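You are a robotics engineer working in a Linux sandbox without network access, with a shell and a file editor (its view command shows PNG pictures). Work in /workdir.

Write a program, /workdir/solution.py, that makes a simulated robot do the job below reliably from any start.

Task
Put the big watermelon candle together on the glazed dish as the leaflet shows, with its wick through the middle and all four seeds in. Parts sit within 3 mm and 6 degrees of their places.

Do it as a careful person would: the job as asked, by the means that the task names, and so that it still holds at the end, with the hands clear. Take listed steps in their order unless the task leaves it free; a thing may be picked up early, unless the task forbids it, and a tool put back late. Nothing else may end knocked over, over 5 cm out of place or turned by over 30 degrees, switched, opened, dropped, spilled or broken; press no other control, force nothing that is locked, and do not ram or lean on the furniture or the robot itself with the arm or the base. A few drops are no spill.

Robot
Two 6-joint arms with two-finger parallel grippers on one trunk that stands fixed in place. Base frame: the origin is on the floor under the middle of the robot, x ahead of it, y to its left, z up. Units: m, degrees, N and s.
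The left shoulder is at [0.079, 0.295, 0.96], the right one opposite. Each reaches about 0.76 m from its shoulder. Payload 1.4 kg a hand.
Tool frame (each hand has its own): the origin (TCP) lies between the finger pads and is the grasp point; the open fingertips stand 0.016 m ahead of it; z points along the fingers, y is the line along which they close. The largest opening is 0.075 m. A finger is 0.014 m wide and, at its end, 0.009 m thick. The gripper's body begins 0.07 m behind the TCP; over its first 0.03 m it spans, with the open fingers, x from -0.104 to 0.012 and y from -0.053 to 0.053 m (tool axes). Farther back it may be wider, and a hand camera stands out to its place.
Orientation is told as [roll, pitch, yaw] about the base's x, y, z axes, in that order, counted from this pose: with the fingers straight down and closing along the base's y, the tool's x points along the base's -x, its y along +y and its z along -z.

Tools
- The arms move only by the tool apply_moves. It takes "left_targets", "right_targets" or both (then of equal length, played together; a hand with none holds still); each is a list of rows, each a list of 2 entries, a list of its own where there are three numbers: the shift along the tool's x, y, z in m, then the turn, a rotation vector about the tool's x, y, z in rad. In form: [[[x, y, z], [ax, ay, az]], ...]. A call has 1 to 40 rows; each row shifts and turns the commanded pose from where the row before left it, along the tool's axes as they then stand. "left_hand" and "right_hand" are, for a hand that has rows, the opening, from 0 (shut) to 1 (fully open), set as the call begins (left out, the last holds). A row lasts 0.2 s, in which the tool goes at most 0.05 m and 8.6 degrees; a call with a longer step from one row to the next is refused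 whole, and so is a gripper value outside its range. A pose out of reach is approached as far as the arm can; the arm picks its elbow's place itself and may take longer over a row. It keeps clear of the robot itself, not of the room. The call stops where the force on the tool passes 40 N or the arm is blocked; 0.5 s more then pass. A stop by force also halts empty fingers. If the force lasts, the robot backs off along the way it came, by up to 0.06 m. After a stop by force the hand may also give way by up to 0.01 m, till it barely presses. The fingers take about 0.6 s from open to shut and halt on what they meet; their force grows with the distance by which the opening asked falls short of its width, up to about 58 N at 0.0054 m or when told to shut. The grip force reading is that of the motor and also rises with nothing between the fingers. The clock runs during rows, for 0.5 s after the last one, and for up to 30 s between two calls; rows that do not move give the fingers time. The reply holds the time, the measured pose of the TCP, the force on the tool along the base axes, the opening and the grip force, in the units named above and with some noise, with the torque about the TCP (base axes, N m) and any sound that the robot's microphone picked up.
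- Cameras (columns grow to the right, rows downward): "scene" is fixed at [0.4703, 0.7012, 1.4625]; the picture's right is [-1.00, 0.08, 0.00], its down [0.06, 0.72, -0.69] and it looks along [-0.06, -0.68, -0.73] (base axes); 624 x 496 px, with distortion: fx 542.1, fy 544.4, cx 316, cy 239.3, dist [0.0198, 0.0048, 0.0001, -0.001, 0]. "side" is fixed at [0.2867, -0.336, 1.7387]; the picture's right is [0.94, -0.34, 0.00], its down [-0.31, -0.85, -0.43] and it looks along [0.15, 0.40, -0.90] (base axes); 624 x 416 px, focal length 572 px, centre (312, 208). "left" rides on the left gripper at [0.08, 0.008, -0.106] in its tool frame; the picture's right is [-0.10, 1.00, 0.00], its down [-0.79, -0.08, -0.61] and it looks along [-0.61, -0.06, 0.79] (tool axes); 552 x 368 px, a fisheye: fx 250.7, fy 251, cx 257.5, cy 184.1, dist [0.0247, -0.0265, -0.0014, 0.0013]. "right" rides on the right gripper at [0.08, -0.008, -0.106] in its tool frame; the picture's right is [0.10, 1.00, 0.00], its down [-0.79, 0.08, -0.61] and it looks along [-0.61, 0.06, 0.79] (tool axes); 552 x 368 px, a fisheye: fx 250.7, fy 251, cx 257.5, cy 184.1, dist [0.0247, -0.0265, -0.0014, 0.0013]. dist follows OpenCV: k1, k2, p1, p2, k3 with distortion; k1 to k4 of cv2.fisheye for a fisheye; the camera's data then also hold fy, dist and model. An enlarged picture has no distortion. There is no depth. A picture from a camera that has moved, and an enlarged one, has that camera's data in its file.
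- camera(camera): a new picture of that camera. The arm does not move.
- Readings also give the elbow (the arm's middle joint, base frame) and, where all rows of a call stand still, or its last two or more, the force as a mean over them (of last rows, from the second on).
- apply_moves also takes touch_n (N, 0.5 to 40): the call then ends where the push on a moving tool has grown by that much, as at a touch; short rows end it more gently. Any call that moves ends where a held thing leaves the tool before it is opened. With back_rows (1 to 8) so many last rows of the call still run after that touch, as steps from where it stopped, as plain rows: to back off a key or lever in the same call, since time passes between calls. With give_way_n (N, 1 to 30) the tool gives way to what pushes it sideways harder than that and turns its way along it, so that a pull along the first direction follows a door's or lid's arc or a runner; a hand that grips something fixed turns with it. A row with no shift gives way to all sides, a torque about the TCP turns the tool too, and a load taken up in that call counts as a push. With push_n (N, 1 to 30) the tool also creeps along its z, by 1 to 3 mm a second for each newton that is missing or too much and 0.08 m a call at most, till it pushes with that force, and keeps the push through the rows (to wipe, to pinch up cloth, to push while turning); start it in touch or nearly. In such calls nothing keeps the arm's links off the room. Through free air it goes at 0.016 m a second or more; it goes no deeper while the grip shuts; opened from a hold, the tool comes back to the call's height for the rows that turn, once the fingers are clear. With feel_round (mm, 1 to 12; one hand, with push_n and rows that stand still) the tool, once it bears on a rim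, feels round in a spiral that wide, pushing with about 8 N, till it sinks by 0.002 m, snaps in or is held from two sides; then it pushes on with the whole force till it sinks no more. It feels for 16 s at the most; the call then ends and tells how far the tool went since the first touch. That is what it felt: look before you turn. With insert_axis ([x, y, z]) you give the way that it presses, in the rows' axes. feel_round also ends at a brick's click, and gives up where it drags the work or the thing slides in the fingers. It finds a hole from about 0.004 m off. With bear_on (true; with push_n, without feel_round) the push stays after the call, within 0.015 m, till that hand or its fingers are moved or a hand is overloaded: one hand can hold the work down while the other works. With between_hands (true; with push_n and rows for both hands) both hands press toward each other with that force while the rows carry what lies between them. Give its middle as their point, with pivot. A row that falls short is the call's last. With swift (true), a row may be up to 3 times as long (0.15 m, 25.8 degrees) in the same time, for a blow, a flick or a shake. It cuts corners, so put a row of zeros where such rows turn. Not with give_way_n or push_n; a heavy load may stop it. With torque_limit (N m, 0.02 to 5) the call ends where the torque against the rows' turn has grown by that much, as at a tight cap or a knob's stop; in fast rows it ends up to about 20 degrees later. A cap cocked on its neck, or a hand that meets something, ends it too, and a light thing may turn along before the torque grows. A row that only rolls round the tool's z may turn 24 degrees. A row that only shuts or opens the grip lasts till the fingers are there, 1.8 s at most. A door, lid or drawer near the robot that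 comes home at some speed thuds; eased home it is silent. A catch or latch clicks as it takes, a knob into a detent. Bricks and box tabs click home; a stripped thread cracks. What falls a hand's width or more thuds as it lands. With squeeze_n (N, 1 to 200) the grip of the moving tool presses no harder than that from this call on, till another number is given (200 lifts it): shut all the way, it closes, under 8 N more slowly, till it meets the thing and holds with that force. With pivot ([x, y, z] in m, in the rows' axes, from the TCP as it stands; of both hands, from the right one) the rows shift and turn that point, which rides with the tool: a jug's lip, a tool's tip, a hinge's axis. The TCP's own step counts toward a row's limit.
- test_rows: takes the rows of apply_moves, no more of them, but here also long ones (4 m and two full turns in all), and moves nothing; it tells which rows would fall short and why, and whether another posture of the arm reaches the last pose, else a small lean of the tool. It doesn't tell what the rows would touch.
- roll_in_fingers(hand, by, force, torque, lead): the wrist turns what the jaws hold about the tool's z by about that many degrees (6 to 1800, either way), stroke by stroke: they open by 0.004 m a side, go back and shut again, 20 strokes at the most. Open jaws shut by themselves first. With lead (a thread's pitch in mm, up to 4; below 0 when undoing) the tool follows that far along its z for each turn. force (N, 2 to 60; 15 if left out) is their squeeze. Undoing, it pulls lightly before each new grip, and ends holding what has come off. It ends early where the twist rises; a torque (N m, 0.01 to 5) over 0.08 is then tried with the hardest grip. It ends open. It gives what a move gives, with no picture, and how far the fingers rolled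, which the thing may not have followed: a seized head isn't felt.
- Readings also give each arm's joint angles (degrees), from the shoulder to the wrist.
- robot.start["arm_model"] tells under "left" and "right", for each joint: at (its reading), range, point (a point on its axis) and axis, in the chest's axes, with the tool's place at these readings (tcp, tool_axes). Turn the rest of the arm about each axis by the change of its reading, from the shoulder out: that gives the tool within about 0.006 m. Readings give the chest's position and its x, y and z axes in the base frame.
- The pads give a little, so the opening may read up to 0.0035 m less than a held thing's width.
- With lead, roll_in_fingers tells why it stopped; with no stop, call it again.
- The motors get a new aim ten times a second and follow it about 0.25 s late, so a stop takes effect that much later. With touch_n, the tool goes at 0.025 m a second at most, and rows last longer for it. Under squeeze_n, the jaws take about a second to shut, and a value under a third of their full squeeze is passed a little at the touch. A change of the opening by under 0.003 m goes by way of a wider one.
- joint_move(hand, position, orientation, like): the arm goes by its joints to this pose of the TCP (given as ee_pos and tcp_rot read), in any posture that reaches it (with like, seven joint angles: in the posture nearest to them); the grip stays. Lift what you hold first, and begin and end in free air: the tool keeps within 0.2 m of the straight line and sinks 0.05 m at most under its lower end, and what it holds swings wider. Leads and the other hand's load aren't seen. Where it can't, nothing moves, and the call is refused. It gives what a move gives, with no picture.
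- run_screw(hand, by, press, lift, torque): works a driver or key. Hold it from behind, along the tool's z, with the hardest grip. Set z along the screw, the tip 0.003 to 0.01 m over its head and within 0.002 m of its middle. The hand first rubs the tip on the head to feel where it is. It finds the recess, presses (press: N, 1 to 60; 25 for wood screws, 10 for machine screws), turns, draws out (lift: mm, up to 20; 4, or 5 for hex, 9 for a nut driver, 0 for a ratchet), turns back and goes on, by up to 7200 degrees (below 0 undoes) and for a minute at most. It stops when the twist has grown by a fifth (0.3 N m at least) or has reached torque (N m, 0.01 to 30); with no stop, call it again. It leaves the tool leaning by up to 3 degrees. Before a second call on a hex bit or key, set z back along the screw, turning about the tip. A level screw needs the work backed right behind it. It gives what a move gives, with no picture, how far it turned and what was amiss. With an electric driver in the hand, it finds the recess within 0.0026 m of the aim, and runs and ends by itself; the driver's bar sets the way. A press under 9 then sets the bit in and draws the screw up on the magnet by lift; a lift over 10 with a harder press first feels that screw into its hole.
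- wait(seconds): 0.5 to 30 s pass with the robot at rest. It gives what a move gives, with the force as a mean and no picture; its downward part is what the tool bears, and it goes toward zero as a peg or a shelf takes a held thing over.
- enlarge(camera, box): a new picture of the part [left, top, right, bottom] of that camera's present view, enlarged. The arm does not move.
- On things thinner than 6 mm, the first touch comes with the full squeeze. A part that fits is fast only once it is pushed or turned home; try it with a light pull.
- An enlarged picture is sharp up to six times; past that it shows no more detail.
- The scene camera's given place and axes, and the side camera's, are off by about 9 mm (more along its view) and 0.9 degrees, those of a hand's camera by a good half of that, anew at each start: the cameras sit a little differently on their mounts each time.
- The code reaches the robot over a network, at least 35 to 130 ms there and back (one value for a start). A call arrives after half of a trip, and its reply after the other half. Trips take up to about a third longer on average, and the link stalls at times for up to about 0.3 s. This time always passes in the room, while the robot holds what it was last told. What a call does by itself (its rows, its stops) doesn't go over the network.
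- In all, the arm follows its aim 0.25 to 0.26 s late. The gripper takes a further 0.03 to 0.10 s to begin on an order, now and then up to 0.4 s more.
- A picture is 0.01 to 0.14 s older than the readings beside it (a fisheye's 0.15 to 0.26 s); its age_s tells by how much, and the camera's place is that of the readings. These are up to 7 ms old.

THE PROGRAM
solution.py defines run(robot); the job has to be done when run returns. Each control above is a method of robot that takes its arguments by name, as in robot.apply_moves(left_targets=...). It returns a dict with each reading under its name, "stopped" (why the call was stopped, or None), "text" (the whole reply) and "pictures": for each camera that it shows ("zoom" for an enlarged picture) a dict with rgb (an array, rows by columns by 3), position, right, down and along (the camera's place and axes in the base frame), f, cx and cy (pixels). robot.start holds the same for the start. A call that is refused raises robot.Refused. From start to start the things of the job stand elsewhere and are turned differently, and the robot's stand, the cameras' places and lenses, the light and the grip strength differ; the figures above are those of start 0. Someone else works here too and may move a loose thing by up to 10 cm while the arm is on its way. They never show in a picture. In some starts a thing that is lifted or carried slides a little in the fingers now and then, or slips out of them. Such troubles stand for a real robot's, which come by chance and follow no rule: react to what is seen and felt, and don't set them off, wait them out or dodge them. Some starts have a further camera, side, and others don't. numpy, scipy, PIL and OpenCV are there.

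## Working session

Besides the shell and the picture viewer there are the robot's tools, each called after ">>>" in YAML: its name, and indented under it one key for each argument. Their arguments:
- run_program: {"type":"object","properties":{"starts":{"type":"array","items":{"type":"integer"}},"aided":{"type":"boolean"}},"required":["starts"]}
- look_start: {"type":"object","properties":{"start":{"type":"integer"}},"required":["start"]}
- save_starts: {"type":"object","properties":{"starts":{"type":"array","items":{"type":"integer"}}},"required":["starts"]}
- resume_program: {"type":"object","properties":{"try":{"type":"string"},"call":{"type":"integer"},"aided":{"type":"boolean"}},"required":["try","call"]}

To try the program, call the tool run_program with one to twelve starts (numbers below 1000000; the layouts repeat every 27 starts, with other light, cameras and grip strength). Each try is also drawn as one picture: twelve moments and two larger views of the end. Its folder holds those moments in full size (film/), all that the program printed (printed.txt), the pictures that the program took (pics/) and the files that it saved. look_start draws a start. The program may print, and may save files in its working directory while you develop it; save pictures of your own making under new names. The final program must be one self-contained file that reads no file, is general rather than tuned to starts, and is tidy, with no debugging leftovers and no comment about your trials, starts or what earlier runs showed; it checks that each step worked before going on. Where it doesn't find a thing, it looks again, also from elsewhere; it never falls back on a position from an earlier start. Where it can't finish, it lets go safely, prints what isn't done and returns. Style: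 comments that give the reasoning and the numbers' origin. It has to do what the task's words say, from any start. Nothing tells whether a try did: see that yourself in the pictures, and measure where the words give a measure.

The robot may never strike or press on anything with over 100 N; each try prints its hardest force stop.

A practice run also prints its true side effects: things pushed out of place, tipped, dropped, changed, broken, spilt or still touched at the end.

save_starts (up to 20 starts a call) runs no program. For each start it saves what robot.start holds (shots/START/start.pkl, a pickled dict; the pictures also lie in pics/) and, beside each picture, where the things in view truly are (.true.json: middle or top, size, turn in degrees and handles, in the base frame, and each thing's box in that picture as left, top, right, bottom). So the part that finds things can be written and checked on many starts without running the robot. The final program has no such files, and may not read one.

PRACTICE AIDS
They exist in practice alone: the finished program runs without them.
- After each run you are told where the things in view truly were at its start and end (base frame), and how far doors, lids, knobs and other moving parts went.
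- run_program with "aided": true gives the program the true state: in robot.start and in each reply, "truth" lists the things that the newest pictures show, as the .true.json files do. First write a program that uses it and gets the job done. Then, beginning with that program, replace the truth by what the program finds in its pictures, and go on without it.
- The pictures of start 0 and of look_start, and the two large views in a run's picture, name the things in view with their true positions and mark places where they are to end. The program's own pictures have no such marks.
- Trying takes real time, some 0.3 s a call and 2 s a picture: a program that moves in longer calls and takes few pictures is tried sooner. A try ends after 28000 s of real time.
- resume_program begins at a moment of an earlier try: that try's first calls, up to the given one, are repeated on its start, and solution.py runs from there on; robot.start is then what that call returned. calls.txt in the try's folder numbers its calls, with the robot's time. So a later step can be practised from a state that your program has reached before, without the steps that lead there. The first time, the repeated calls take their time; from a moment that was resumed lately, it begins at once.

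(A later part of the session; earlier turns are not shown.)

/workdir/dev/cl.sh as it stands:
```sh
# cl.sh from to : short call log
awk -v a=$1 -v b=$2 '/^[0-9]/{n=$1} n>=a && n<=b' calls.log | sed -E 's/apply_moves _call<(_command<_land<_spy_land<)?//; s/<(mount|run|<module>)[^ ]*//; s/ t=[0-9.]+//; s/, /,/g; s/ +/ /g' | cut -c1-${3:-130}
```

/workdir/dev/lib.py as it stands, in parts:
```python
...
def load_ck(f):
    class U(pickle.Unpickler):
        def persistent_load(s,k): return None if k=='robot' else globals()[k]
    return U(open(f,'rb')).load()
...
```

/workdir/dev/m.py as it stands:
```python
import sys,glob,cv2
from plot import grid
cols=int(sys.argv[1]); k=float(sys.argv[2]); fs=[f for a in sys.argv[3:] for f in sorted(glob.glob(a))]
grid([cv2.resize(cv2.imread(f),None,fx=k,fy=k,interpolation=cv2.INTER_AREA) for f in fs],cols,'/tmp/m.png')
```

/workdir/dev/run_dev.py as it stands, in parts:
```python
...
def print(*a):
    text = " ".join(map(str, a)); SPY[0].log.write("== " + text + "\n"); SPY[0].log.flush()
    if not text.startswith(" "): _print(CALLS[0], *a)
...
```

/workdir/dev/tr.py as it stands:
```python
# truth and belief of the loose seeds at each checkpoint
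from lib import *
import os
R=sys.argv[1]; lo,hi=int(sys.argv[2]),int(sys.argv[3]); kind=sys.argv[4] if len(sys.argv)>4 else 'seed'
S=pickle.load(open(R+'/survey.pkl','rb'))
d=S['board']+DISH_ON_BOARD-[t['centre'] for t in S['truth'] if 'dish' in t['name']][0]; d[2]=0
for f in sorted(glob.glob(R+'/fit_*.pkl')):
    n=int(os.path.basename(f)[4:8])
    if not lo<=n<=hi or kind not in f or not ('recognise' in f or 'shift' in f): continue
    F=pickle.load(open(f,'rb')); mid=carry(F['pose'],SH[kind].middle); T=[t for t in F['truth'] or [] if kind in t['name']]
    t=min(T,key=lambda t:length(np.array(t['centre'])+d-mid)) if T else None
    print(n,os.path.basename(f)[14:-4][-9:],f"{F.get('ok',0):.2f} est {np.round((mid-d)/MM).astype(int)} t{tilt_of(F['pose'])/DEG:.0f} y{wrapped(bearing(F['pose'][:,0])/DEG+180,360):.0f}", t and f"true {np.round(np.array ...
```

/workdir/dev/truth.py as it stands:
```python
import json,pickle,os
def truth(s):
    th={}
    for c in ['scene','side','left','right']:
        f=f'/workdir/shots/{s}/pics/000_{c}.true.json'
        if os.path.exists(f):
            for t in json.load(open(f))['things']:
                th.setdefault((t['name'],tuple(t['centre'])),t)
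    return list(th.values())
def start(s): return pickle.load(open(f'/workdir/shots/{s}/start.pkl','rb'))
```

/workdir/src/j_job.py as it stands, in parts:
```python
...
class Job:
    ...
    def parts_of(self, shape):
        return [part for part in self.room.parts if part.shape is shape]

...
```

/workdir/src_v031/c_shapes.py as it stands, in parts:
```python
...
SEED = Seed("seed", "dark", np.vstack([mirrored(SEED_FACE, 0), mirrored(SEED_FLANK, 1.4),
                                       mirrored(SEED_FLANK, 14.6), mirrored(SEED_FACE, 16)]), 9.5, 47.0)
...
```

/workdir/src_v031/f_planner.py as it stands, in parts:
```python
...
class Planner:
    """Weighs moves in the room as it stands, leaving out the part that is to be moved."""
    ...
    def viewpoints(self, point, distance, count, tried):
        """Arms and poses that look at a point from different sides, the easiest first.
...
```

```bash
cd /workdir/runs/033_start76; sh ../../dev/cl.sh 349 376 110 | grep -v "^ turn"; sh ../../dev/cl.sh 512 526 110 | grep -v "^ turn";  sh ../../dev/cl.sh 657 666 110 | grep -v "^ turn"; grep "^035[3-7]" fits.log | cut -c1-140
```

```text
349 enlarge zoom<check_seats<move_one<_spy_move<advance<_spy_advance 
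== seed ('0.93',array([-0.1, 0.1, 0. ,-0. ,-0. ,-2.4]))
== move seed
350 joint_move take_aim<take<move_one<_spy_move<advance<_spy_advance 
351 open_to<take<move_one<_spy_move<advance left n=3 p=[0.2809,0.3904,1.001] F=[1.3,0.1,1.2] w=0.0303 g=0.0 
352 glide<_travel right n=7 p=[0.4996,0.0427,0.8699] F=[6.8,4.7,1.0] w=0.0159 g=0.1 
353 glide<_travel right n=25 p=[0.2759,-0.3713,1.0006] F=[-0.5,0.6,-0.4] w=0.0159 g=0.0 
354 glide<_travel left n=27 p=[0.6917,0.1467,0.7873] F=[-7.3,2.2,-0.2] w=0.0303 g=0.1 
355 glide<_travel left n=7 p=[0.6964,0.1435,0.7728] F=[-7.8,2.0,-0.1] w=0.0303 g=0.1 
356 camera look<look<_close_in<take<move_one<_spy_move 
357 enlarge zoom<_close_in<take<move_one<_spy_move<advance 
== the seed is not where it was seen
358 joint_move take_aim<recover<advance<_spy_advance<build 
359 open_to<withdraw<recover<advance<_spy_advance left n=3 p=[0.6984,0.1436,0.7762] F=[-0.3,-0.2,0.7] w=0.0395
360 joint_move take_aim<recover<advance<_spy_advance<build 
361 open_to<views<_leads<search<bring_map_up_to_date left n=3 p=[0.6984,0.1437,0.7761] F=[0.8,0.0,-0.3] w=0.07
362 glide<_travel left n=8 p=[0.6863,0.1465,0.8026] F=[1.6,-0.3,-0.8] w=0.0749 g=0.1 
363 glide<_travel left n=22 p=[0.6317,0.1432,0.8647] F=[-0.4,0.2,-0.8] w=0.0749 g=0.0 
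364 camera look<look<_leads<search<bring_map_up_to_date<advance 
365 glide<_travel left n=40 p=[0.6468,0.1755,0.8666] F=[-7.2,1.2,0.7] w=0.0749 g=0.2 
366 glide<_travel left n=4 p=[0.6477,0.1764,0.8677] F=[3.0,-0.7,-0.5] w=0.0749 g=0.1 
367 camera look<look<_leads<search<bring_map_up_to_date<advance 
368 glide<_travel left n=39 p=[0.617,0.1939,0.8397] F=[-0.3,-0.8,-0.7] w=0.0749 g=0.0 
369 camera look<look<_leads<search<bring_map_up_to_date<advance 
370 glide<_travel left n=23 p=[0.6209,0.1975,0.8429] F=[2.7,-0.4,-0.9] w=0.0749 g=0.0 
371 camera look<look<_leads<search<bring_map_up_to_date<advance 
372 glide<_travel left n=19 p=[0.5343,0.1005,0.8154] F=[-1.8,0.9,0.6] w=0.0749 g=0.1 
373 glide<_travel left n=7 p=[0.5302,0.1013,0.798] F=[-0.4,-0.1,-0.1] w=0.0749 g=0.1 
374 camera look<look<examine<search<bring_map_up_to_date<advance 
375 enlarge zoom<examine<search<bring_map_up_to_date<advance<_spy_advance 
376 glide<_travel left n=9 p=[0.4935,0.1176,0.827] F=[0.1,0.7,-0.9] w=0.0749 g=0.1 
512 joint_move take_aim<take<move_one<_spy_move<advance<_spy_advance 
513 open_to<take<move_one<_spy_move<advance left n=3 p=[0.6602,0.1678,0.7846] F=[0.0,-0.7,-0.7] w=0.0301 g=0.0
514 glide<_travel left n=13 p=[0.6878,0.1439,0.7832] F=[-7.3,2.5,0.4] w=0.0301 g=0.1 
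515 glide<_travel left n=7 p=[0.6916,0.143,0.7691] F=[-6.6,2.1,0.3] w=0.0301 g=0.0 
516 camera look<look<_close_in<take<move_one<_spy_move 
517 step<settle left n=16 p=[0.6943,0.1435,0.7499] F=[1.1,-1.0,-0.9] w=0.0301 g=0.0 
518 sink<sink_till_borne left n=9 p=[0.6946,0.1438,0.7492] F=[-0.6,0.9,0.0] w=0.0301 g=0.0 
519 open_to<take<move_one<_spy_move<advance left n=3 p=[0.6963,0.1446,0.7541] F=[-1.4,0.4,0.7] w=0.0 g=41.0 st
== the left arm was stopped: stopped in row 2 (left hand): the held thing left the tool; the commanded pose is
520 joint_move take_aim<recover<advance<_spy_advance<build 
521 open_to<withdraw<recover<advance<_spy_advance left n=3 p=[0.6961,0.1445,0.754] F=[-0.8,0.5,-0.7] w=0.0099 
522 step<rise left n=12 p=[0.6956,0.1451,0.7691] F=[6.6,-2.0,-1.1] w=0.0099 g=0.1 
523 joint_move take_aim<recover<advance<_spy_advance<build 
524 open_to<views<_leads<search<bring_map_up_to_date left n=3 p=[0.6939,0.1454,0.7661] F=[0.6,-0.1,-0.6] w=0.0
525 glide<_travel left n=8 p=[0.6886,0.1469,0.7974] F=[-6.0,2.6,-0.3] w=0.0747 g=0.1 
526 glide<_travel left n=22 p=[0.6279,0.1415,0.8629] F=[2.5,-0.5,-0.3] w=0.0747 g=0.1 
657 joint_move take_aim<take<move_one<_spy_move<advance<_spy_advance 
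658 open_to<take<move_one<_spy_move<advance left n=3 p=[0.6696,0.1421,0.7924] F=[4.7,-0.9,-0.3] w=0.0349 g=0.1
659 glide<_travel left n=28 p=[0.7007,0.1508,0.7999] F=[7.2,-1.4,-0.4] w=0.0349 g=0.1 
660 glide<_travel left n=8 p=[0.7056,0.1492,0.7681] F=[5.7,-0.4,-0.4] w=0.0349 g=0.0 
661 camera look<look<_close_in<take<move_one<_spy_move 
662 enlarge zoom<_close_in<take<move_one<_spy_move<advance 
== the left arm does not reach
663 joint_move take_aim<recover<advance<_spy_advance<build 
664 open_to<withdraw<recover<advance<_spy_advance left n=3 p=[0.7057,0.1497,0.7675] F=[0.1,-0.5,-0.3] w=0.0439
665 joint_move take_aim<recover<advance<_spy_advance<build 
666 open_to<views<examine<bring_map_up_to_date<advance left n=3 p=[0.7056,0.1493,0.7675] F=[0.1,0.3,0.1] w=0.0
0356_1133__take_bearings look sup 0.97 n 59 moved [ 0.9  0.1  2.9 -0.1 -0.1 -0. ] at [562.6 138.  792.8]
0357_1134_seed__refit _close_in sup 0.34 n 38 moved [-2.5 -1.6 -0.3 -0.6 -0.2  1.3] at [714.  136.9 732.3]
0357_1135_seed__refit _close_in sup 0.30 n 37 moved [-3.2 -0.5 -0.2 -0.3 -0.2  2.9] at [713.3 138.1 732.4]
0357_1136_seed__refit _close_in sup 0.38 n 39 moved [-4.8 -1.5 -0.2 -1.3 -0.2 -1.7] at [713.3 137.  732.3]
0357_1137_seed__refit _close_in sup 0.36 n 36 moved [-3.3 -0.6 -0.1 -1.5 -0.5  7.1] at [713.2 139.7 732.4]
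0357_1138_seed__refit _close_in sup 0.36 n 39 moved [-2.1 -1.4 -0.1 -1.  -0.2  1.9] at [712.7 137.2 732.5]
0357_1139_seed__refit _close_in sup 0.36 n 39 moved [-2.7 -0.1 -0.2 -1.  -0.4  3.1] at [713.7 136.9 732.4]
```

```bash
cd /workdir/dev; cat > /tmp/t4.py <<'EOF'
import sys; sys.path.insert(0,'/workdir/dev')
from lib import *
R='/workdir/runs/033_start76'
for ck in ('0357','0519'):
    job,n,T=load_ck(R+f'/ck_{ck}.pkl')
    seed=[s for s in job.parts_of(SEED) if s.base is None][0]
    print(seed.middle,seed.lost,seed.checked,[c[:3,3] for c in seed.seen_from])
    for tried in ((),seed.seen_from):
        print([(a.hand,(t@a.calibration.mount)[:3,3].round(2).tolist()) for a,t in Planner(job.room,job.arms).viewpoints(seed.middle,0.055+SEED.radius+SEED.height/4,4,tried)])
EOF
OMP_NUM_THREADS=1 python3 /tmp/t4.py; cd ../runs/033_start76; python3 ../../dev/m.py 4 0.6 'fit_020[8]*seed_recognise.jpg' 'fit_021*seed_recognise.jpg' 'fit_0357_1134*jpg' 'fit_065*seed_recognise.jpg' 'fit_0662*jpg' 'fit_071*seed__refit.jpg'
```

```text
[0.71 0.14 0.73] False False [array([0.55, 0.24, 0.8 ])]
[('left', [0.53, 0.15, 0.8])]
[]
[0.71 0.14 0.73] False False [array([0.55, 0.24, 0.8 ])]
[('left', [0.56, 0.24, 0.8])]
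[]
```

View /tmp/m.png

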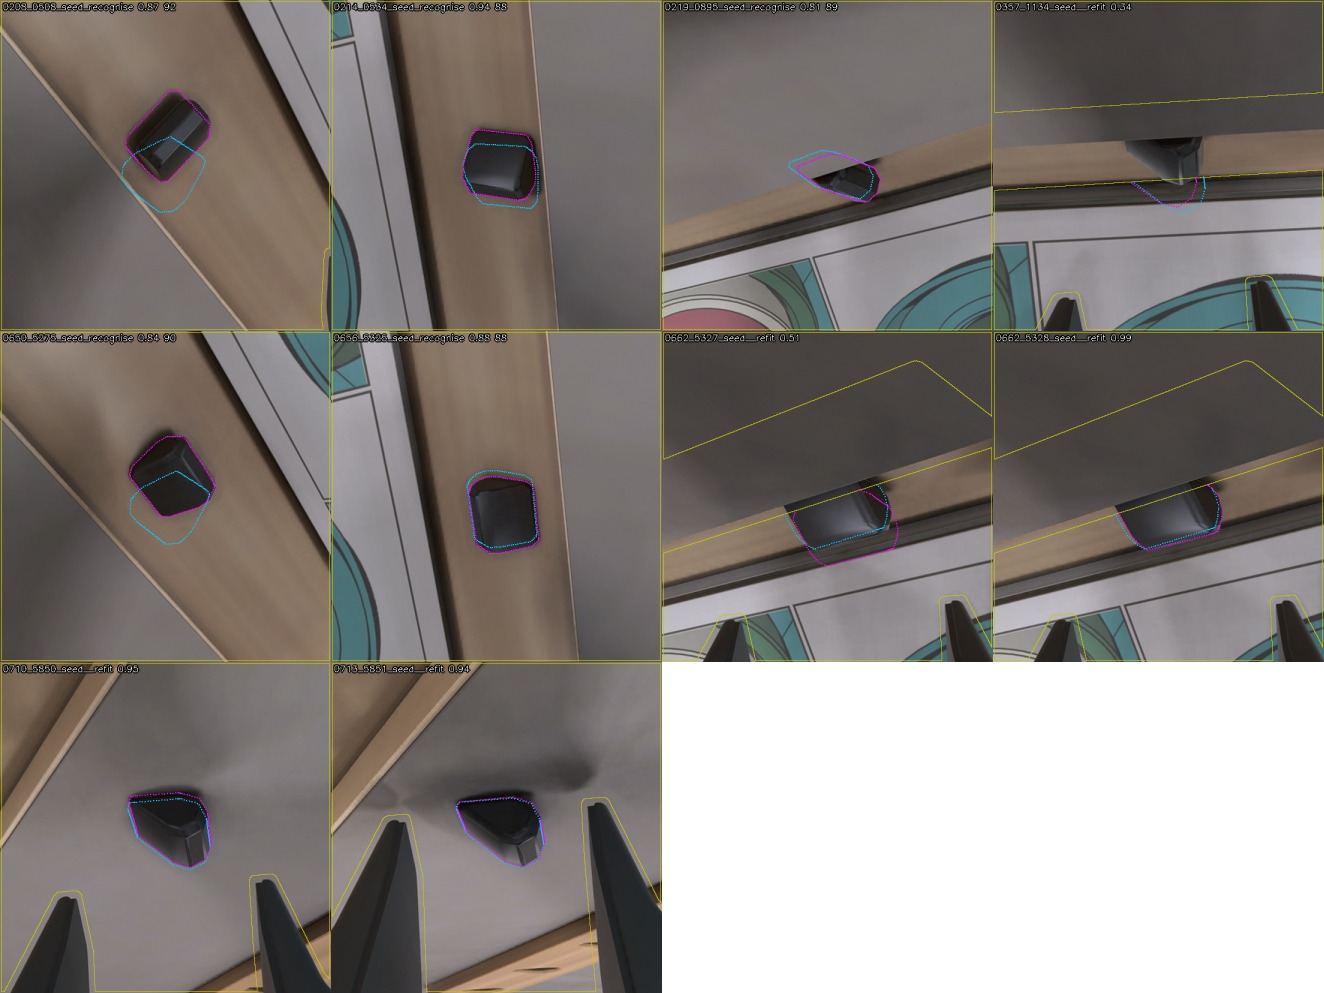

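```bash
cd /workdir/dev; export OMP_NUM_THREADS=1; python3 tr.py ../runs/033_start64 200 580 | cut -c1-100; grep "^== " ../runs/033_start64/calls.log | grep -v "==   \(seed\|heart\|wick\|rind\|pith\) " | sed -n '12,80p' | cut -c4-44 | tr '\n' '|'
```

```text
205 recognise 0.00 est [594 -31 747] t0 y-180 true [ 591 -101  747] t0 y-44
210 recognise 0.00 est [352 -83 738] t0 y-180 true [ 591 -101  747] t0 y-44
213 recognise 0.00 est [352 -83 738] t0 y-180 true [ 591 -101  747] t0 y-44
219 recognise 1.00 est [ 691 -226  738] t0 y-42 true [ 686 -225  747] t0 y50
224 recognise 0.76 est [ 685 -223  747] t0 y-119 true [ 686 -225  747] t0 y50
229 recognise 1.00 est [ 683 -225  747] t0 y-147 true [ 686 -225  747] t0 y50
233 recognise 0.92 est [ 690 -217  738] t0 y13 true [ 686 -225  747] t0 y50
238 recognise 0.92 est [ 685 -225  747] t1 y50 true [ 686 -225  747] t0 y50
243 recognise 0.84 est [ 683 -225  747] t0 y47 true [ 686 -225  747] t0 y50
247 recognise 0.95 est [ 619 -297  747] t1 y-55 true [ 620 -298  747] t0 y-56
252 recognise 0.79 est [ 619 -297  747] t1 y-53 true [ 620 -298  747] t0 y-56
257 recognise 0.88 est [ 432 -338  747] t0 y81 true [ 431 -338  747] t0 y81
260 recognise 0.99 est [ 432 -338  747] t1 y81 true [ 431 -338  747] t0 y81
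271 eed_shift 0.00 est [ 430 -337  764] t1 y82 true [ 428 -338  764] t1 y83
275 eed_shift 0.00 est [471 -32 835] t0 y-140 true [470 -32 835] t1 y-139
303 eed_shift 0.00 est [ 616 -295  764] t2 y-54 true [ 617 -298  764] t1 y-56
307 eed_shift 0.00 est [498  -7 830] t0 y41 true [499  -5 834] t8 y41
342 recognise 0.95 est [400  57 747] t1 y47 true [400  57 747] t0 y47
348 recognise 0.98 est [399  57 747] t1 y47 true [400  57 747] t0 y47
361 eed_shift 0.00 est [401  58 766] t1 y48 true [399  58 766] t1 y48
365 eed_shift 0.00 est [474  -5 835] t0 y131 true [475  -7 833] t6 y131
375 eed_shift 0.00 est [473  -6 833] t0 y131 true [475  -8 831] t6 y131
382 eed_shift 0.00 est [474  -7 835] t0 y130 true [475  -8 832] t6 y130
403 recognise 0.82 est [402 120 747] t1 y-110 true [400 119 747] t0 y-110
406 recognise 1.00 est [401 119 747] t1 y-110 true [400 119 747] t0 y-110
419 eed_shift 0.00 est [402 121 769] t0 y-112 true [400 120 768] t1 y-110
425 eed_shift 0.00 est [497 -33 833] t0 y-49 true [498 -35 832] t1 y-48
462 recognise 0.00 est [ 691 -226  738] t0 y-42 true [ 591 -101  747] t0 y-44
467 recognise 0.62 est [ 707 -214  737] t89 y-1 true [ 591 -101  747] t0 y-44
472 recognise 0.63 est [ 707 -216  736] t90 y-0 true [ 591 -101  747] t0 y-44
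487 recognise 0.00 est [ 706 -217  737] t89 y-2 true [ 591 -101  747] t0 y-44
493 recognise 0.00 est [ 706 -217  737] t89 y-2 true [ 591 -101  747] t0 y-44
505 recognise 0.85 est [ 591 -102  747] t0 y-45 true [ 591 -101  747] t0 y-44
510 recognise 0.94 est [ 591 -102  747] t0 y-45 true [ 591 -101  747] t0 y-44
537 recognise 0.83 est [402  58 747] t1 y-118 true [401  57 747] t0 y-118
543 recognise 1.00 est [402  57 747] t0 y-118 true [401  57 747] t0 y-118
557 eed_shift 0.00 est [400  58 766] t0 y-118 true [400  58 766] t0 y-117
561 eed_shift 0.00 est [471  -5 832] t0 y131 true [471  -6 832] t1 y132
  short 2.1 [-0.5  0.   2.1 -1.2  0.5 -0.|move seed|move seed|  short 7.3 [ 0.9 -0.9  7.3  0.4  0.6  0.|  short 7.3 [ 0.5 -0.2  8.2  0.8  0.6 -0.|  short 5.8 [-0.6  0.7  7.5  1.3  0.9 -0.|the seed stops 6 mm short of its place|move seed|  short 1.8 [-1.5  0.9  1.8  1.2  0.3 -1.|move seed|the seed is not where it was seen|move seed|the fingers have no room round the seed a|move seed|move seed|  short 1.4 [-1.4  1.1  1.4  1.   1.  -1.|left: []|
```

```bash
cd /workdir; wc -l src/*.py; cat src/j_job.py
```

```text
   175 src/a_geometry.py
   292 src/b_vision.py
   228 src/c_shapes.py
   321 src/d_arm.py
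   160 src/e_room.py
   321 src/f_planner.py
   123 src/g_spot.py
   327 src/h_eyes.py
   284 src/i_hands.py
   378 src/j_job.py
    15 src/z_run.py
  2624 total
# ---------------------------------------------------------------------------------------------
# The job
# ---------------------------------------------------------------------------------------------

# Poses from which the left hand looks; the right hand's are their mirror images.
OVERLOOK = [(0.33, 0.17, 0.95, -25), (0.30, 0.10, 0.97, 0), (0.36, 0.14, 0.97, -60)]
# From the dish: x, y, the height, the heading and the pitch. They turn every joint well, as the
# calibration needs, and see each place from several sides.
SURVEY = [(-0.09, 0.14, 0.95, -25, 5), (-0.03, 0.10, 0.90, 0, 0), (-0.01, 0.03, 0.87, -95, 12),
          (0.09, 0.06, 0.88, -20, 25), (0.0, 0.06, 0.87, 40, 18), (0.06, 0.26, 0.88, 0, 20),
          (0.03, 0.27, 0.87, 75, 5), (-0.05, 0.30, 0.89, -65, 10), (-0.05, 0.27, 0.90, 0, -5)]
# The leaflet's steps after the dish, which is there already, and what each part goes on.
ORDER = [RIND, PITH, WICK, HEART] + [SEED] * 4
BASES = {RIND: DISH, PITH: RIND, WICK: PITH, HEART: PITH, SEED: HEART}


def pockets_of(heart):
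    """The four seeds' poses, each with its tip toward the wick."""
    return [heart.pose @ spin("z", k * math.pi / 2) @ shift(HEART.POCKET_RADIUS, 0, SEED.seat)
            @ spin("z", math.pi) for k in range(4)]


class Job:
    def __init__(self, robot):
        self.robot = robot
        self.arms = [Arm(robot, hand) for hand in SIDE]
        for arm in self.arms:
            arm.take_aim()
            arm.open_to(MAX_OPENING)
            arm.glide(arm.joints(PARKING[arm.hand]))
        self.room = Room(self.find_board())
        self.eyes = Eyes(self.room)
        self.hands = Hands(self.room, self.arms, self.eyes)
        self.leads = {}     # for each shape, further places where it may have been spotted
        self.vain_searches = collections.Counter()
        self.upset = False  # whether the last step failed halfway
        self.inspected = False  # whether the finished candle has had its last look

    def find_board(self):
        """The board's middle, by the dish on it, seen from high over anything on the table."""
        for (x, y, z, heading), arm in itertools.product(OVERLOOK, self.arms):
            side = SIDE[arm.hand]
            arm.glide(arm.joints(shift(x, side * y, z) @ tool_turn(side * heading * DEG, 5 * DEG)))
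            picture = arm.look()
            dish = spot_dish(picture)
            if dish is not None:
                room = Room(np.array([dish[0], dish[1], BOARD_TOP]) - DISH_ON_BOARD)
                Eyes(room).find_grey(arm, picture)
                if Eyes(room).take_bearings(arm, picture, arm.links):
                    # The shoulder's seeming shift is the board's; the calibration starts anew.
                    board = room.board - np.append(arm.calibration.errors[6:8], 0)
                    arm.calibration = Calibration(arm.hand, arm.calibration.mount)
                    return board
            arm.glide(arm.joints(PARKING[arm.hand]))
        raise Trouble("the dish and its board are not to be seen")

    def survey_poses(self, arm):
        side, planner = SIDE[arm.hand], Planner(self.room, self.arms)
        for x, y, z, heading, pitch in SURVEY:
            place = self.room.board + DISH_ON_BOARD + [x, side * y, z - BOARD_TOP]
            inward = unit((arm_root(arm.hand) - place) * [1, 1, 0])
            for pull, more in sorted(itertools.product(np.arange(0, 0.2, 0.01), (0, 8, 16)),
                                     key=lambda pair: pair[0] + 0.004 * pair[1]):
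                tool = shift(*place + pull * inward) @ tool_turn(side * heading * DEG, (pitch + more) * DEG)
                if planner.joint_strain(arm, tool) < 2 and planner.clearance(arm, tool, MAX_OPENING) > 0.04:
                    yield tool
                    break

    def survey(self):
        """Calibrates both arms; gives wide pictures of everything on the table."""
        pictures = []
        for arm in self.arms:
            waiting, mounted = [], bool(arm.calibration.sights)
            arm.open_to(MAX_OPENING)
            for tool in self.survey_poses(arm):
                self.hands.go(arm, tool)
                if not mounted:
                    self.eyes.find_grey(arm, arm.look())
                    mounted = self.eyes.find_mount(arm)
                    if not mounted:
                        continue
                waiting.append((arm.look(), arm.links))
                if self.eyes.take_bearings(arm, *waiting[-1]):
                    pictures.append(waiting.pop()[0])
            pictures += [picture for picture, links in waiting
                         if self.eyes.take_bearings(arm, picture, links)]
            if len(arm.calibration.sights) < 5:
                raise Trouble(f"the {arm.hand} camera does not make out the board")
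        return pictures

    # Finding the parts

    def parts_of(self, shape):
        return [part for part in self.room.parts if part.shape is shape]

    def take_stock(self):
        """Spots the parts, the big ones first, as they hide the small ones."""
        pictures = self.survey()
        for shape in (RIND, HEART, PITH):
            self.leads[shape] = candidates(self.room, pictures, shape)
            for pose in self.leads[shape]:
                part = Part(shape, pose)
                whole = [each for each in pictures if each.sees(each.pixels(part.solid)).mean() > 0.9]
                whole.sort(key=lambda picture: length(picture.eye - part.middle))
                if any(self.eyes.recognise(part, picture) for picture in whole[:3]):
                    self.room.parts.append(part)
                    break
        self.eyes.find_leaflet(pictures)
        for shape in (SEED, WICK):
            self.leads[shape] = candidates(self.room, pictures, shape)
            for _ in range(min(len(self.leads[shape]), ORDER.count(shape))):
                self.room.parts.append(Part(shape, self.leads[shape].pop(0)))

    def examine(self, part):
        """Looks closely at a part from side after side, till its pose is sure; tells if it is there.

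        A seed is so small and glossy that a wrong pose can fit one picture as well as the right
        one, and the right one only poorly. So what counts most for it is that two pictures agree.
        """
        shape, found = part.shape, []
        enough, sure = (0.55, 1.0) if shape is SEED else (RECOGNISED, RECOGNISED)
        views = self.hands.views(part.middle, 0.055 + shape.radius + shape.height / 4, 4, *part.seen_from)
        for view, arm in enumerate(views):
            self.hands.look(arm)
            score = self.eyes.recognise(part, arm.zoom(part.solid, 8 * MM + 0.3 * shape.radius), enough)
            if score:
                score += any(part.agrees_with(pose) for _, pose, _ in found)
                found.append((score, part.pose, [arm.camera]))
            if score > sure or view and not found:
                break
        score, part.pose, part.seen_from = max(found + [(0, part.pose, [])], key=lambda each: each[0])
        part.checked = score > RECOGNISED
        part.lost = not part.checked
        return part.checked

    def _leads(self, shape, lost):
        """Where to look for a part: round where it was lost, then ever more widely."""
        if lost is not None:
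            place = lost.middle * [1, 1, 0] + BOARD_TOP * UP
            pictures = [self.hands.look(arm) for arm in self.hands.views(place, 0.15, 4)]
            near = [pose for pose in candidates(self.room, pictures, shape)
                    if length(pose[:3, 3] - place) < 0.25]
            yield from near[:3]
        leads, self.leads[shape] = self.leads[shape], []
        yield from leads[:3]
        yield from candidates(self.room, self.survey(), shape)[:4]

    def search(self, shape, lost=None):
        """Finds a part of this shape that is not on the map."""
        for pose in self._leads(shape, lost):
            part = Part(shape, pose)
            self.room.parts.append(part)
            try:
                found = self.examine(part)
            finally:
                self.room.parts.remove(part)
            if found:
                self.room.parts.append(part)
                break
        else:
            self.vain_searches[shape] += 1
        self.room.parts = [each for each in self.room.parts if each is not lost]
        if self.vain_searches[shape] == 3:
            raise NotFound(f"the {shape.name} is not to be found")

    def bring_map_up_to_date(self, shape):
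        """Sees to it that all parts are on the map, and that the loose ones of this shape are measured.

        A part that is not found holds up the work only when it is needed, as it may be hidden
        behind another till then.
        """
        for _ in range(12):
            lost = [part for part in self.room.parts if part.lost]
            loose = [part for part in self.parts_of(shape) if part.base is None]
            missing = [each for each in ORDER if len(self.parts_of(each)) < ORDER.count(each)
                       and (not self.vain_searches[each] or each is shape and not loose)]
            unchecked = [part for part in loose if not part.checked]
            if lost:
                self.search(lost[0].shape, lost[0])
            elif missing:
                self.search(missing[0])
            elif unchecked:
                part = min(unchecked, key=lambda part: length(part.middle - self.busy_arm().tool[:3, 3]))
                self.examine(part)
            else:
                return
        raise Trouble("the parts are not where they are seen")

    # Building

    def busy_arm(self):
        return min(self.arms, key=is_parked)

    def goals(self, shape, base):
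        """A function that lists the (pose, cost) places on the base for a part at some pose."""
        # It goes on the dish's axis as far as its play allows (2.2 mm for the rind, 1.3 mm for
        # the others), so that the small misses don't add up.
        inward = gap(base.pose, self.room.dish.pose)[:3] * [1, 1, 0]
        seat = shift(*carry(base.pose, [0, 0, shape.seat]) + unit(inward) * min(length(inward), 0.8 * MM))

        def cost(yaw):
            # A hand turns by 90 degrees either way, so pockets in line with an arm are best filled.
            return (shape is HEART) * sum(
                math.sin(2 * (yaw - bearing(seat[:3, 3] - arm_root(hand)))) ** 2 for hand in SIDE)

        return lambda pose: [(seat @ spin("z", yaw), cost(yaw)) for yaw in bearing(pose[:, 0]) + HEADINGS]

    def next_seed(self, heart, rise):
        """The seed and pocket to begin with, so that all pairs together are easiest."""
        seeds = self.parts_of(SEED)
        pockets = [pocket for pocket in pockets_of(heart) if all(
            length(gap(pocket, seed.pose)[:3]) > 0.01 for seed in seeds if seed.base)]
        costs = {}
        for seed in (seed for seed in seeds if seed.base is None):
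            planner = Planner(self.room, self.arms, seed)
            costs[seed] = [planner.finish(seed.pose, lambda _, pocket=pocket: [(pocket, 0)], rise)[0]
                           for pocket in pockets]
        pairings = [list(zip(costs, order)) for order in itertools.permutations(range(len(pockets)))]
        pairs = min(pairings, key=lambda pairs: sum(min(costs[seed][k], 15) for seed, k in pairs))
        seed, k = min(pairs, key=lambda pair: min(costs[pair[0]][pair[1]], 15)
                      + 20 * length(pair[0].middle - self.busy_arm().tool[:3, 3]))
        return seed, lambda _: [(pockets[k], 0)]

    def move_one(self, shape, base):
        """Moves a loose part of the shape onto the base, or to a place on the way there."""
        in_the_way = [base] + (self.parts_of(WICK) if shape is HEART else [])
        rise = max(part.top for part in in_the_way) - base.pose[2, 3] - shape.seat + 10 * MM
        if shape is SEED:
            part, goals = self.next_seed(base, rise)
        else:
            part, goals = self.parts_of(shape)[0], self.goals(shape, base)
        hold, end, final = Planner(self.room, self.arms, part).transfer(goals, rise)
        self.hands.take(part, hold)
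        if final:
            self.hands.put(hold.arm, end, rise, base)
            for wick in in_the_way[1:]:  # it should now stand out of the heart's hole
                wick.pose = shift(*gap(wick.pose, part.pose)[:2]) @ wick.pose
            self.check_seats([part] + in_the_way[1:], hold.arm)
        else:
            self.hands.put_down(hold.arm, end)

    def clear_away(self, part):
        """Takes a part out of the candle again and puts it on the board."""
        hold, end, _ = Planner(self.room, self.arms, part).transfer(lambda _: [], HOVER)
        self.hands.take(part, hold)
        self.hands.put_down(hold.arm, end)

    # Checking

    def seat_of(self, part):
        """The pose that a part in the candle should have."""
        base = part.base
        if part.shape is SEED:
            return min(pockets_of(base), key=lambda pocket: length(gap(pocket, part.pose)[:3]))
        return shift(*carry(base.pose, [0, 0, part.shape.seat])) @ spin("z", bearing(part.pose[:, 0]))

    def is_off(self, part, pose):
        """The task allows 3 mm and 6 degrees; the measure is good to a sixth of that."""
        off = gap(self.seat_of(part), pose)
        if part.shape is WICK:
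            return length(off[:2]) > 5 * MM  # the heart's funnel takes in nearly twice that
        if part.shape is SEED:
            return length(off[:2]) > 2.6 * MM or abs(off[5]) > 5 * DEG
        return length(off[:2]) > 2.8 * MM  # more than its play, so it has caught on something

    def check_seats(self, parts, *arms):
        """Measures parts in the candle: with the arms that are over it, then from other sides."""
        poor = {part: [] for part in parts}
        others = self.hands.views(parts[0].middle, 0.1, 3, *(arm.camera for arm in arms))
        for view, arm in enumerate(itertools.chain(arms, others)):
            if view >= len(arms):
                self.hands.look(arm)
            frames = [part.base if part.shape is SEED else self.room.dish for part in poor]
            picture = arm.zoom(np.vstack([part.solid for part in [*poor, *frames]]), 3 * MM)
            for part in list(poor):
                fit = self.eyes.seated_fit(part, picture)
                print(" ", part.shape.name, fit and (f"{fit.support:.2f}", gap(self.seat_of(part), fit.pose) / spread_of(1, 1, 1)))
                if fit and self.is_off(part, fit.pose):
                    poor[part].append(fit)
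                elif fit:
                    self.room.move(part, fit.pose)
                    part.checked = True
                    del poor[part]
            if not poor:
                return
        for part, fits in poor.items():
            part.base, part.lost, part.checked = None, not fits, True
            if fits:
                part.pose = max(fits, key=support_of).pose
        raise Trouble("not in place: " + ", ".join(part.shape.name for part in poor))

    def doubt_the_top(self):
        """Has the uppermost parts of the candle checked anew."""
        for part in self.placed():
            part.checked &= any(other.base is part for other in self.room.parts)

    def recover(self):
        """After a step has failed: nothing in the fingers, and these clear of everything."""
        for arm in self.arms:
            arm.take_aim()
            if not is_parked(arm):
                arm.mishaps.append(arm.tool)
            if arm.held:
                self.hands.put_down(arm, Planner(self.room, self.arms, arm.held).aside(arm))
            elif not is_parked(arm):
                near = [top for x, y, radius, top in self.room.posts()
                        if length(arm.tool[:2, 3] - [x, y]) < radius + 0.05]
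                self.hands.withdraw(arm, max(near, default=BOARD_TOP))

    # The whole

    def placed(self):
        return sorted((part for part in self.room.parts if part.base),
                      key=lambda part: ORDER.index(part.shape))

    def to_do(self):
        placed = collections.Counter(part.shape for part in self.placed())
        return list((collections.Counter(ORDER) - placed).elements())

    def finish_off(self):
        """The seeds push the candle about as they go in, and the parts' plays add up to over 3 mm."""
        heart = self.parts_of(HEART)[0]
        for _ in range(4):
            self.check_seats([heart])
            if length(gap(self.room.dish.pose, heart.pose)[:2]) < 1.5 * MM:
                break
            self.hands.centre(heart)
        self.doubt_the_top()  # a later seed's fingers may also have met an earlier one

    def advance(self):
        """Does what is next; tells whether there was anything left to do."""
        if self.upset:
            self.recover()
            self.upset = False
        placed, to_do = self.placed(), self.to_do()
        if not to_do and not self.inspected:
            self.finish_off()
        self.inspected = not to_do
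        unchecked = [part for part in placed if not part.checked]
        if unchecked:
            self.check_seats(unchecked)
        elif to_do and placed and ORDER.index(placed[-1].shape) > ORDER.index(to_do[0]):
            self.clear_away(placed[-1])
        elif to_do:
            self.bring_map_up_to_date(to_do[0])
            self.move_one(to_do[0], self.parts_of(BASES[to_do[0]])[0])
        return bool(unchecked or to_do)

    def build(self):
        """Works till the candle is done, or till twenty steps in a row have brought it no further."""
        fewest, steps = len(ORDER), 0
        while steps < 20:
            try:
                if not self.advance():
                    return
            except NotFound:
                raise
            except Trouble as trouble:
                print(trouble)
                self.upset = True
                if any(length((arm.tool[:3, 3] - self.room.dish.middle)[:2]) < 0.12 for arm in self.arms):
                    self.doubt_the_top()
            left = len(self.to_do())
            fewest, steps = min(fewest, left), steps + 1 if left >= fewest else 0
        raise Trouble("the steps keep failing")

    def leave(self):
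        """Lets go safely of whatever is held, and takes the hands clear."""
        for _ in range(3):
            try:
                if self.upset:
                    self.recover()
                for arm in self.arms:
                    self.hands.park(arm)
                return
            except Trouble as trouble:
                print(trouble)
                self.upset = True
```

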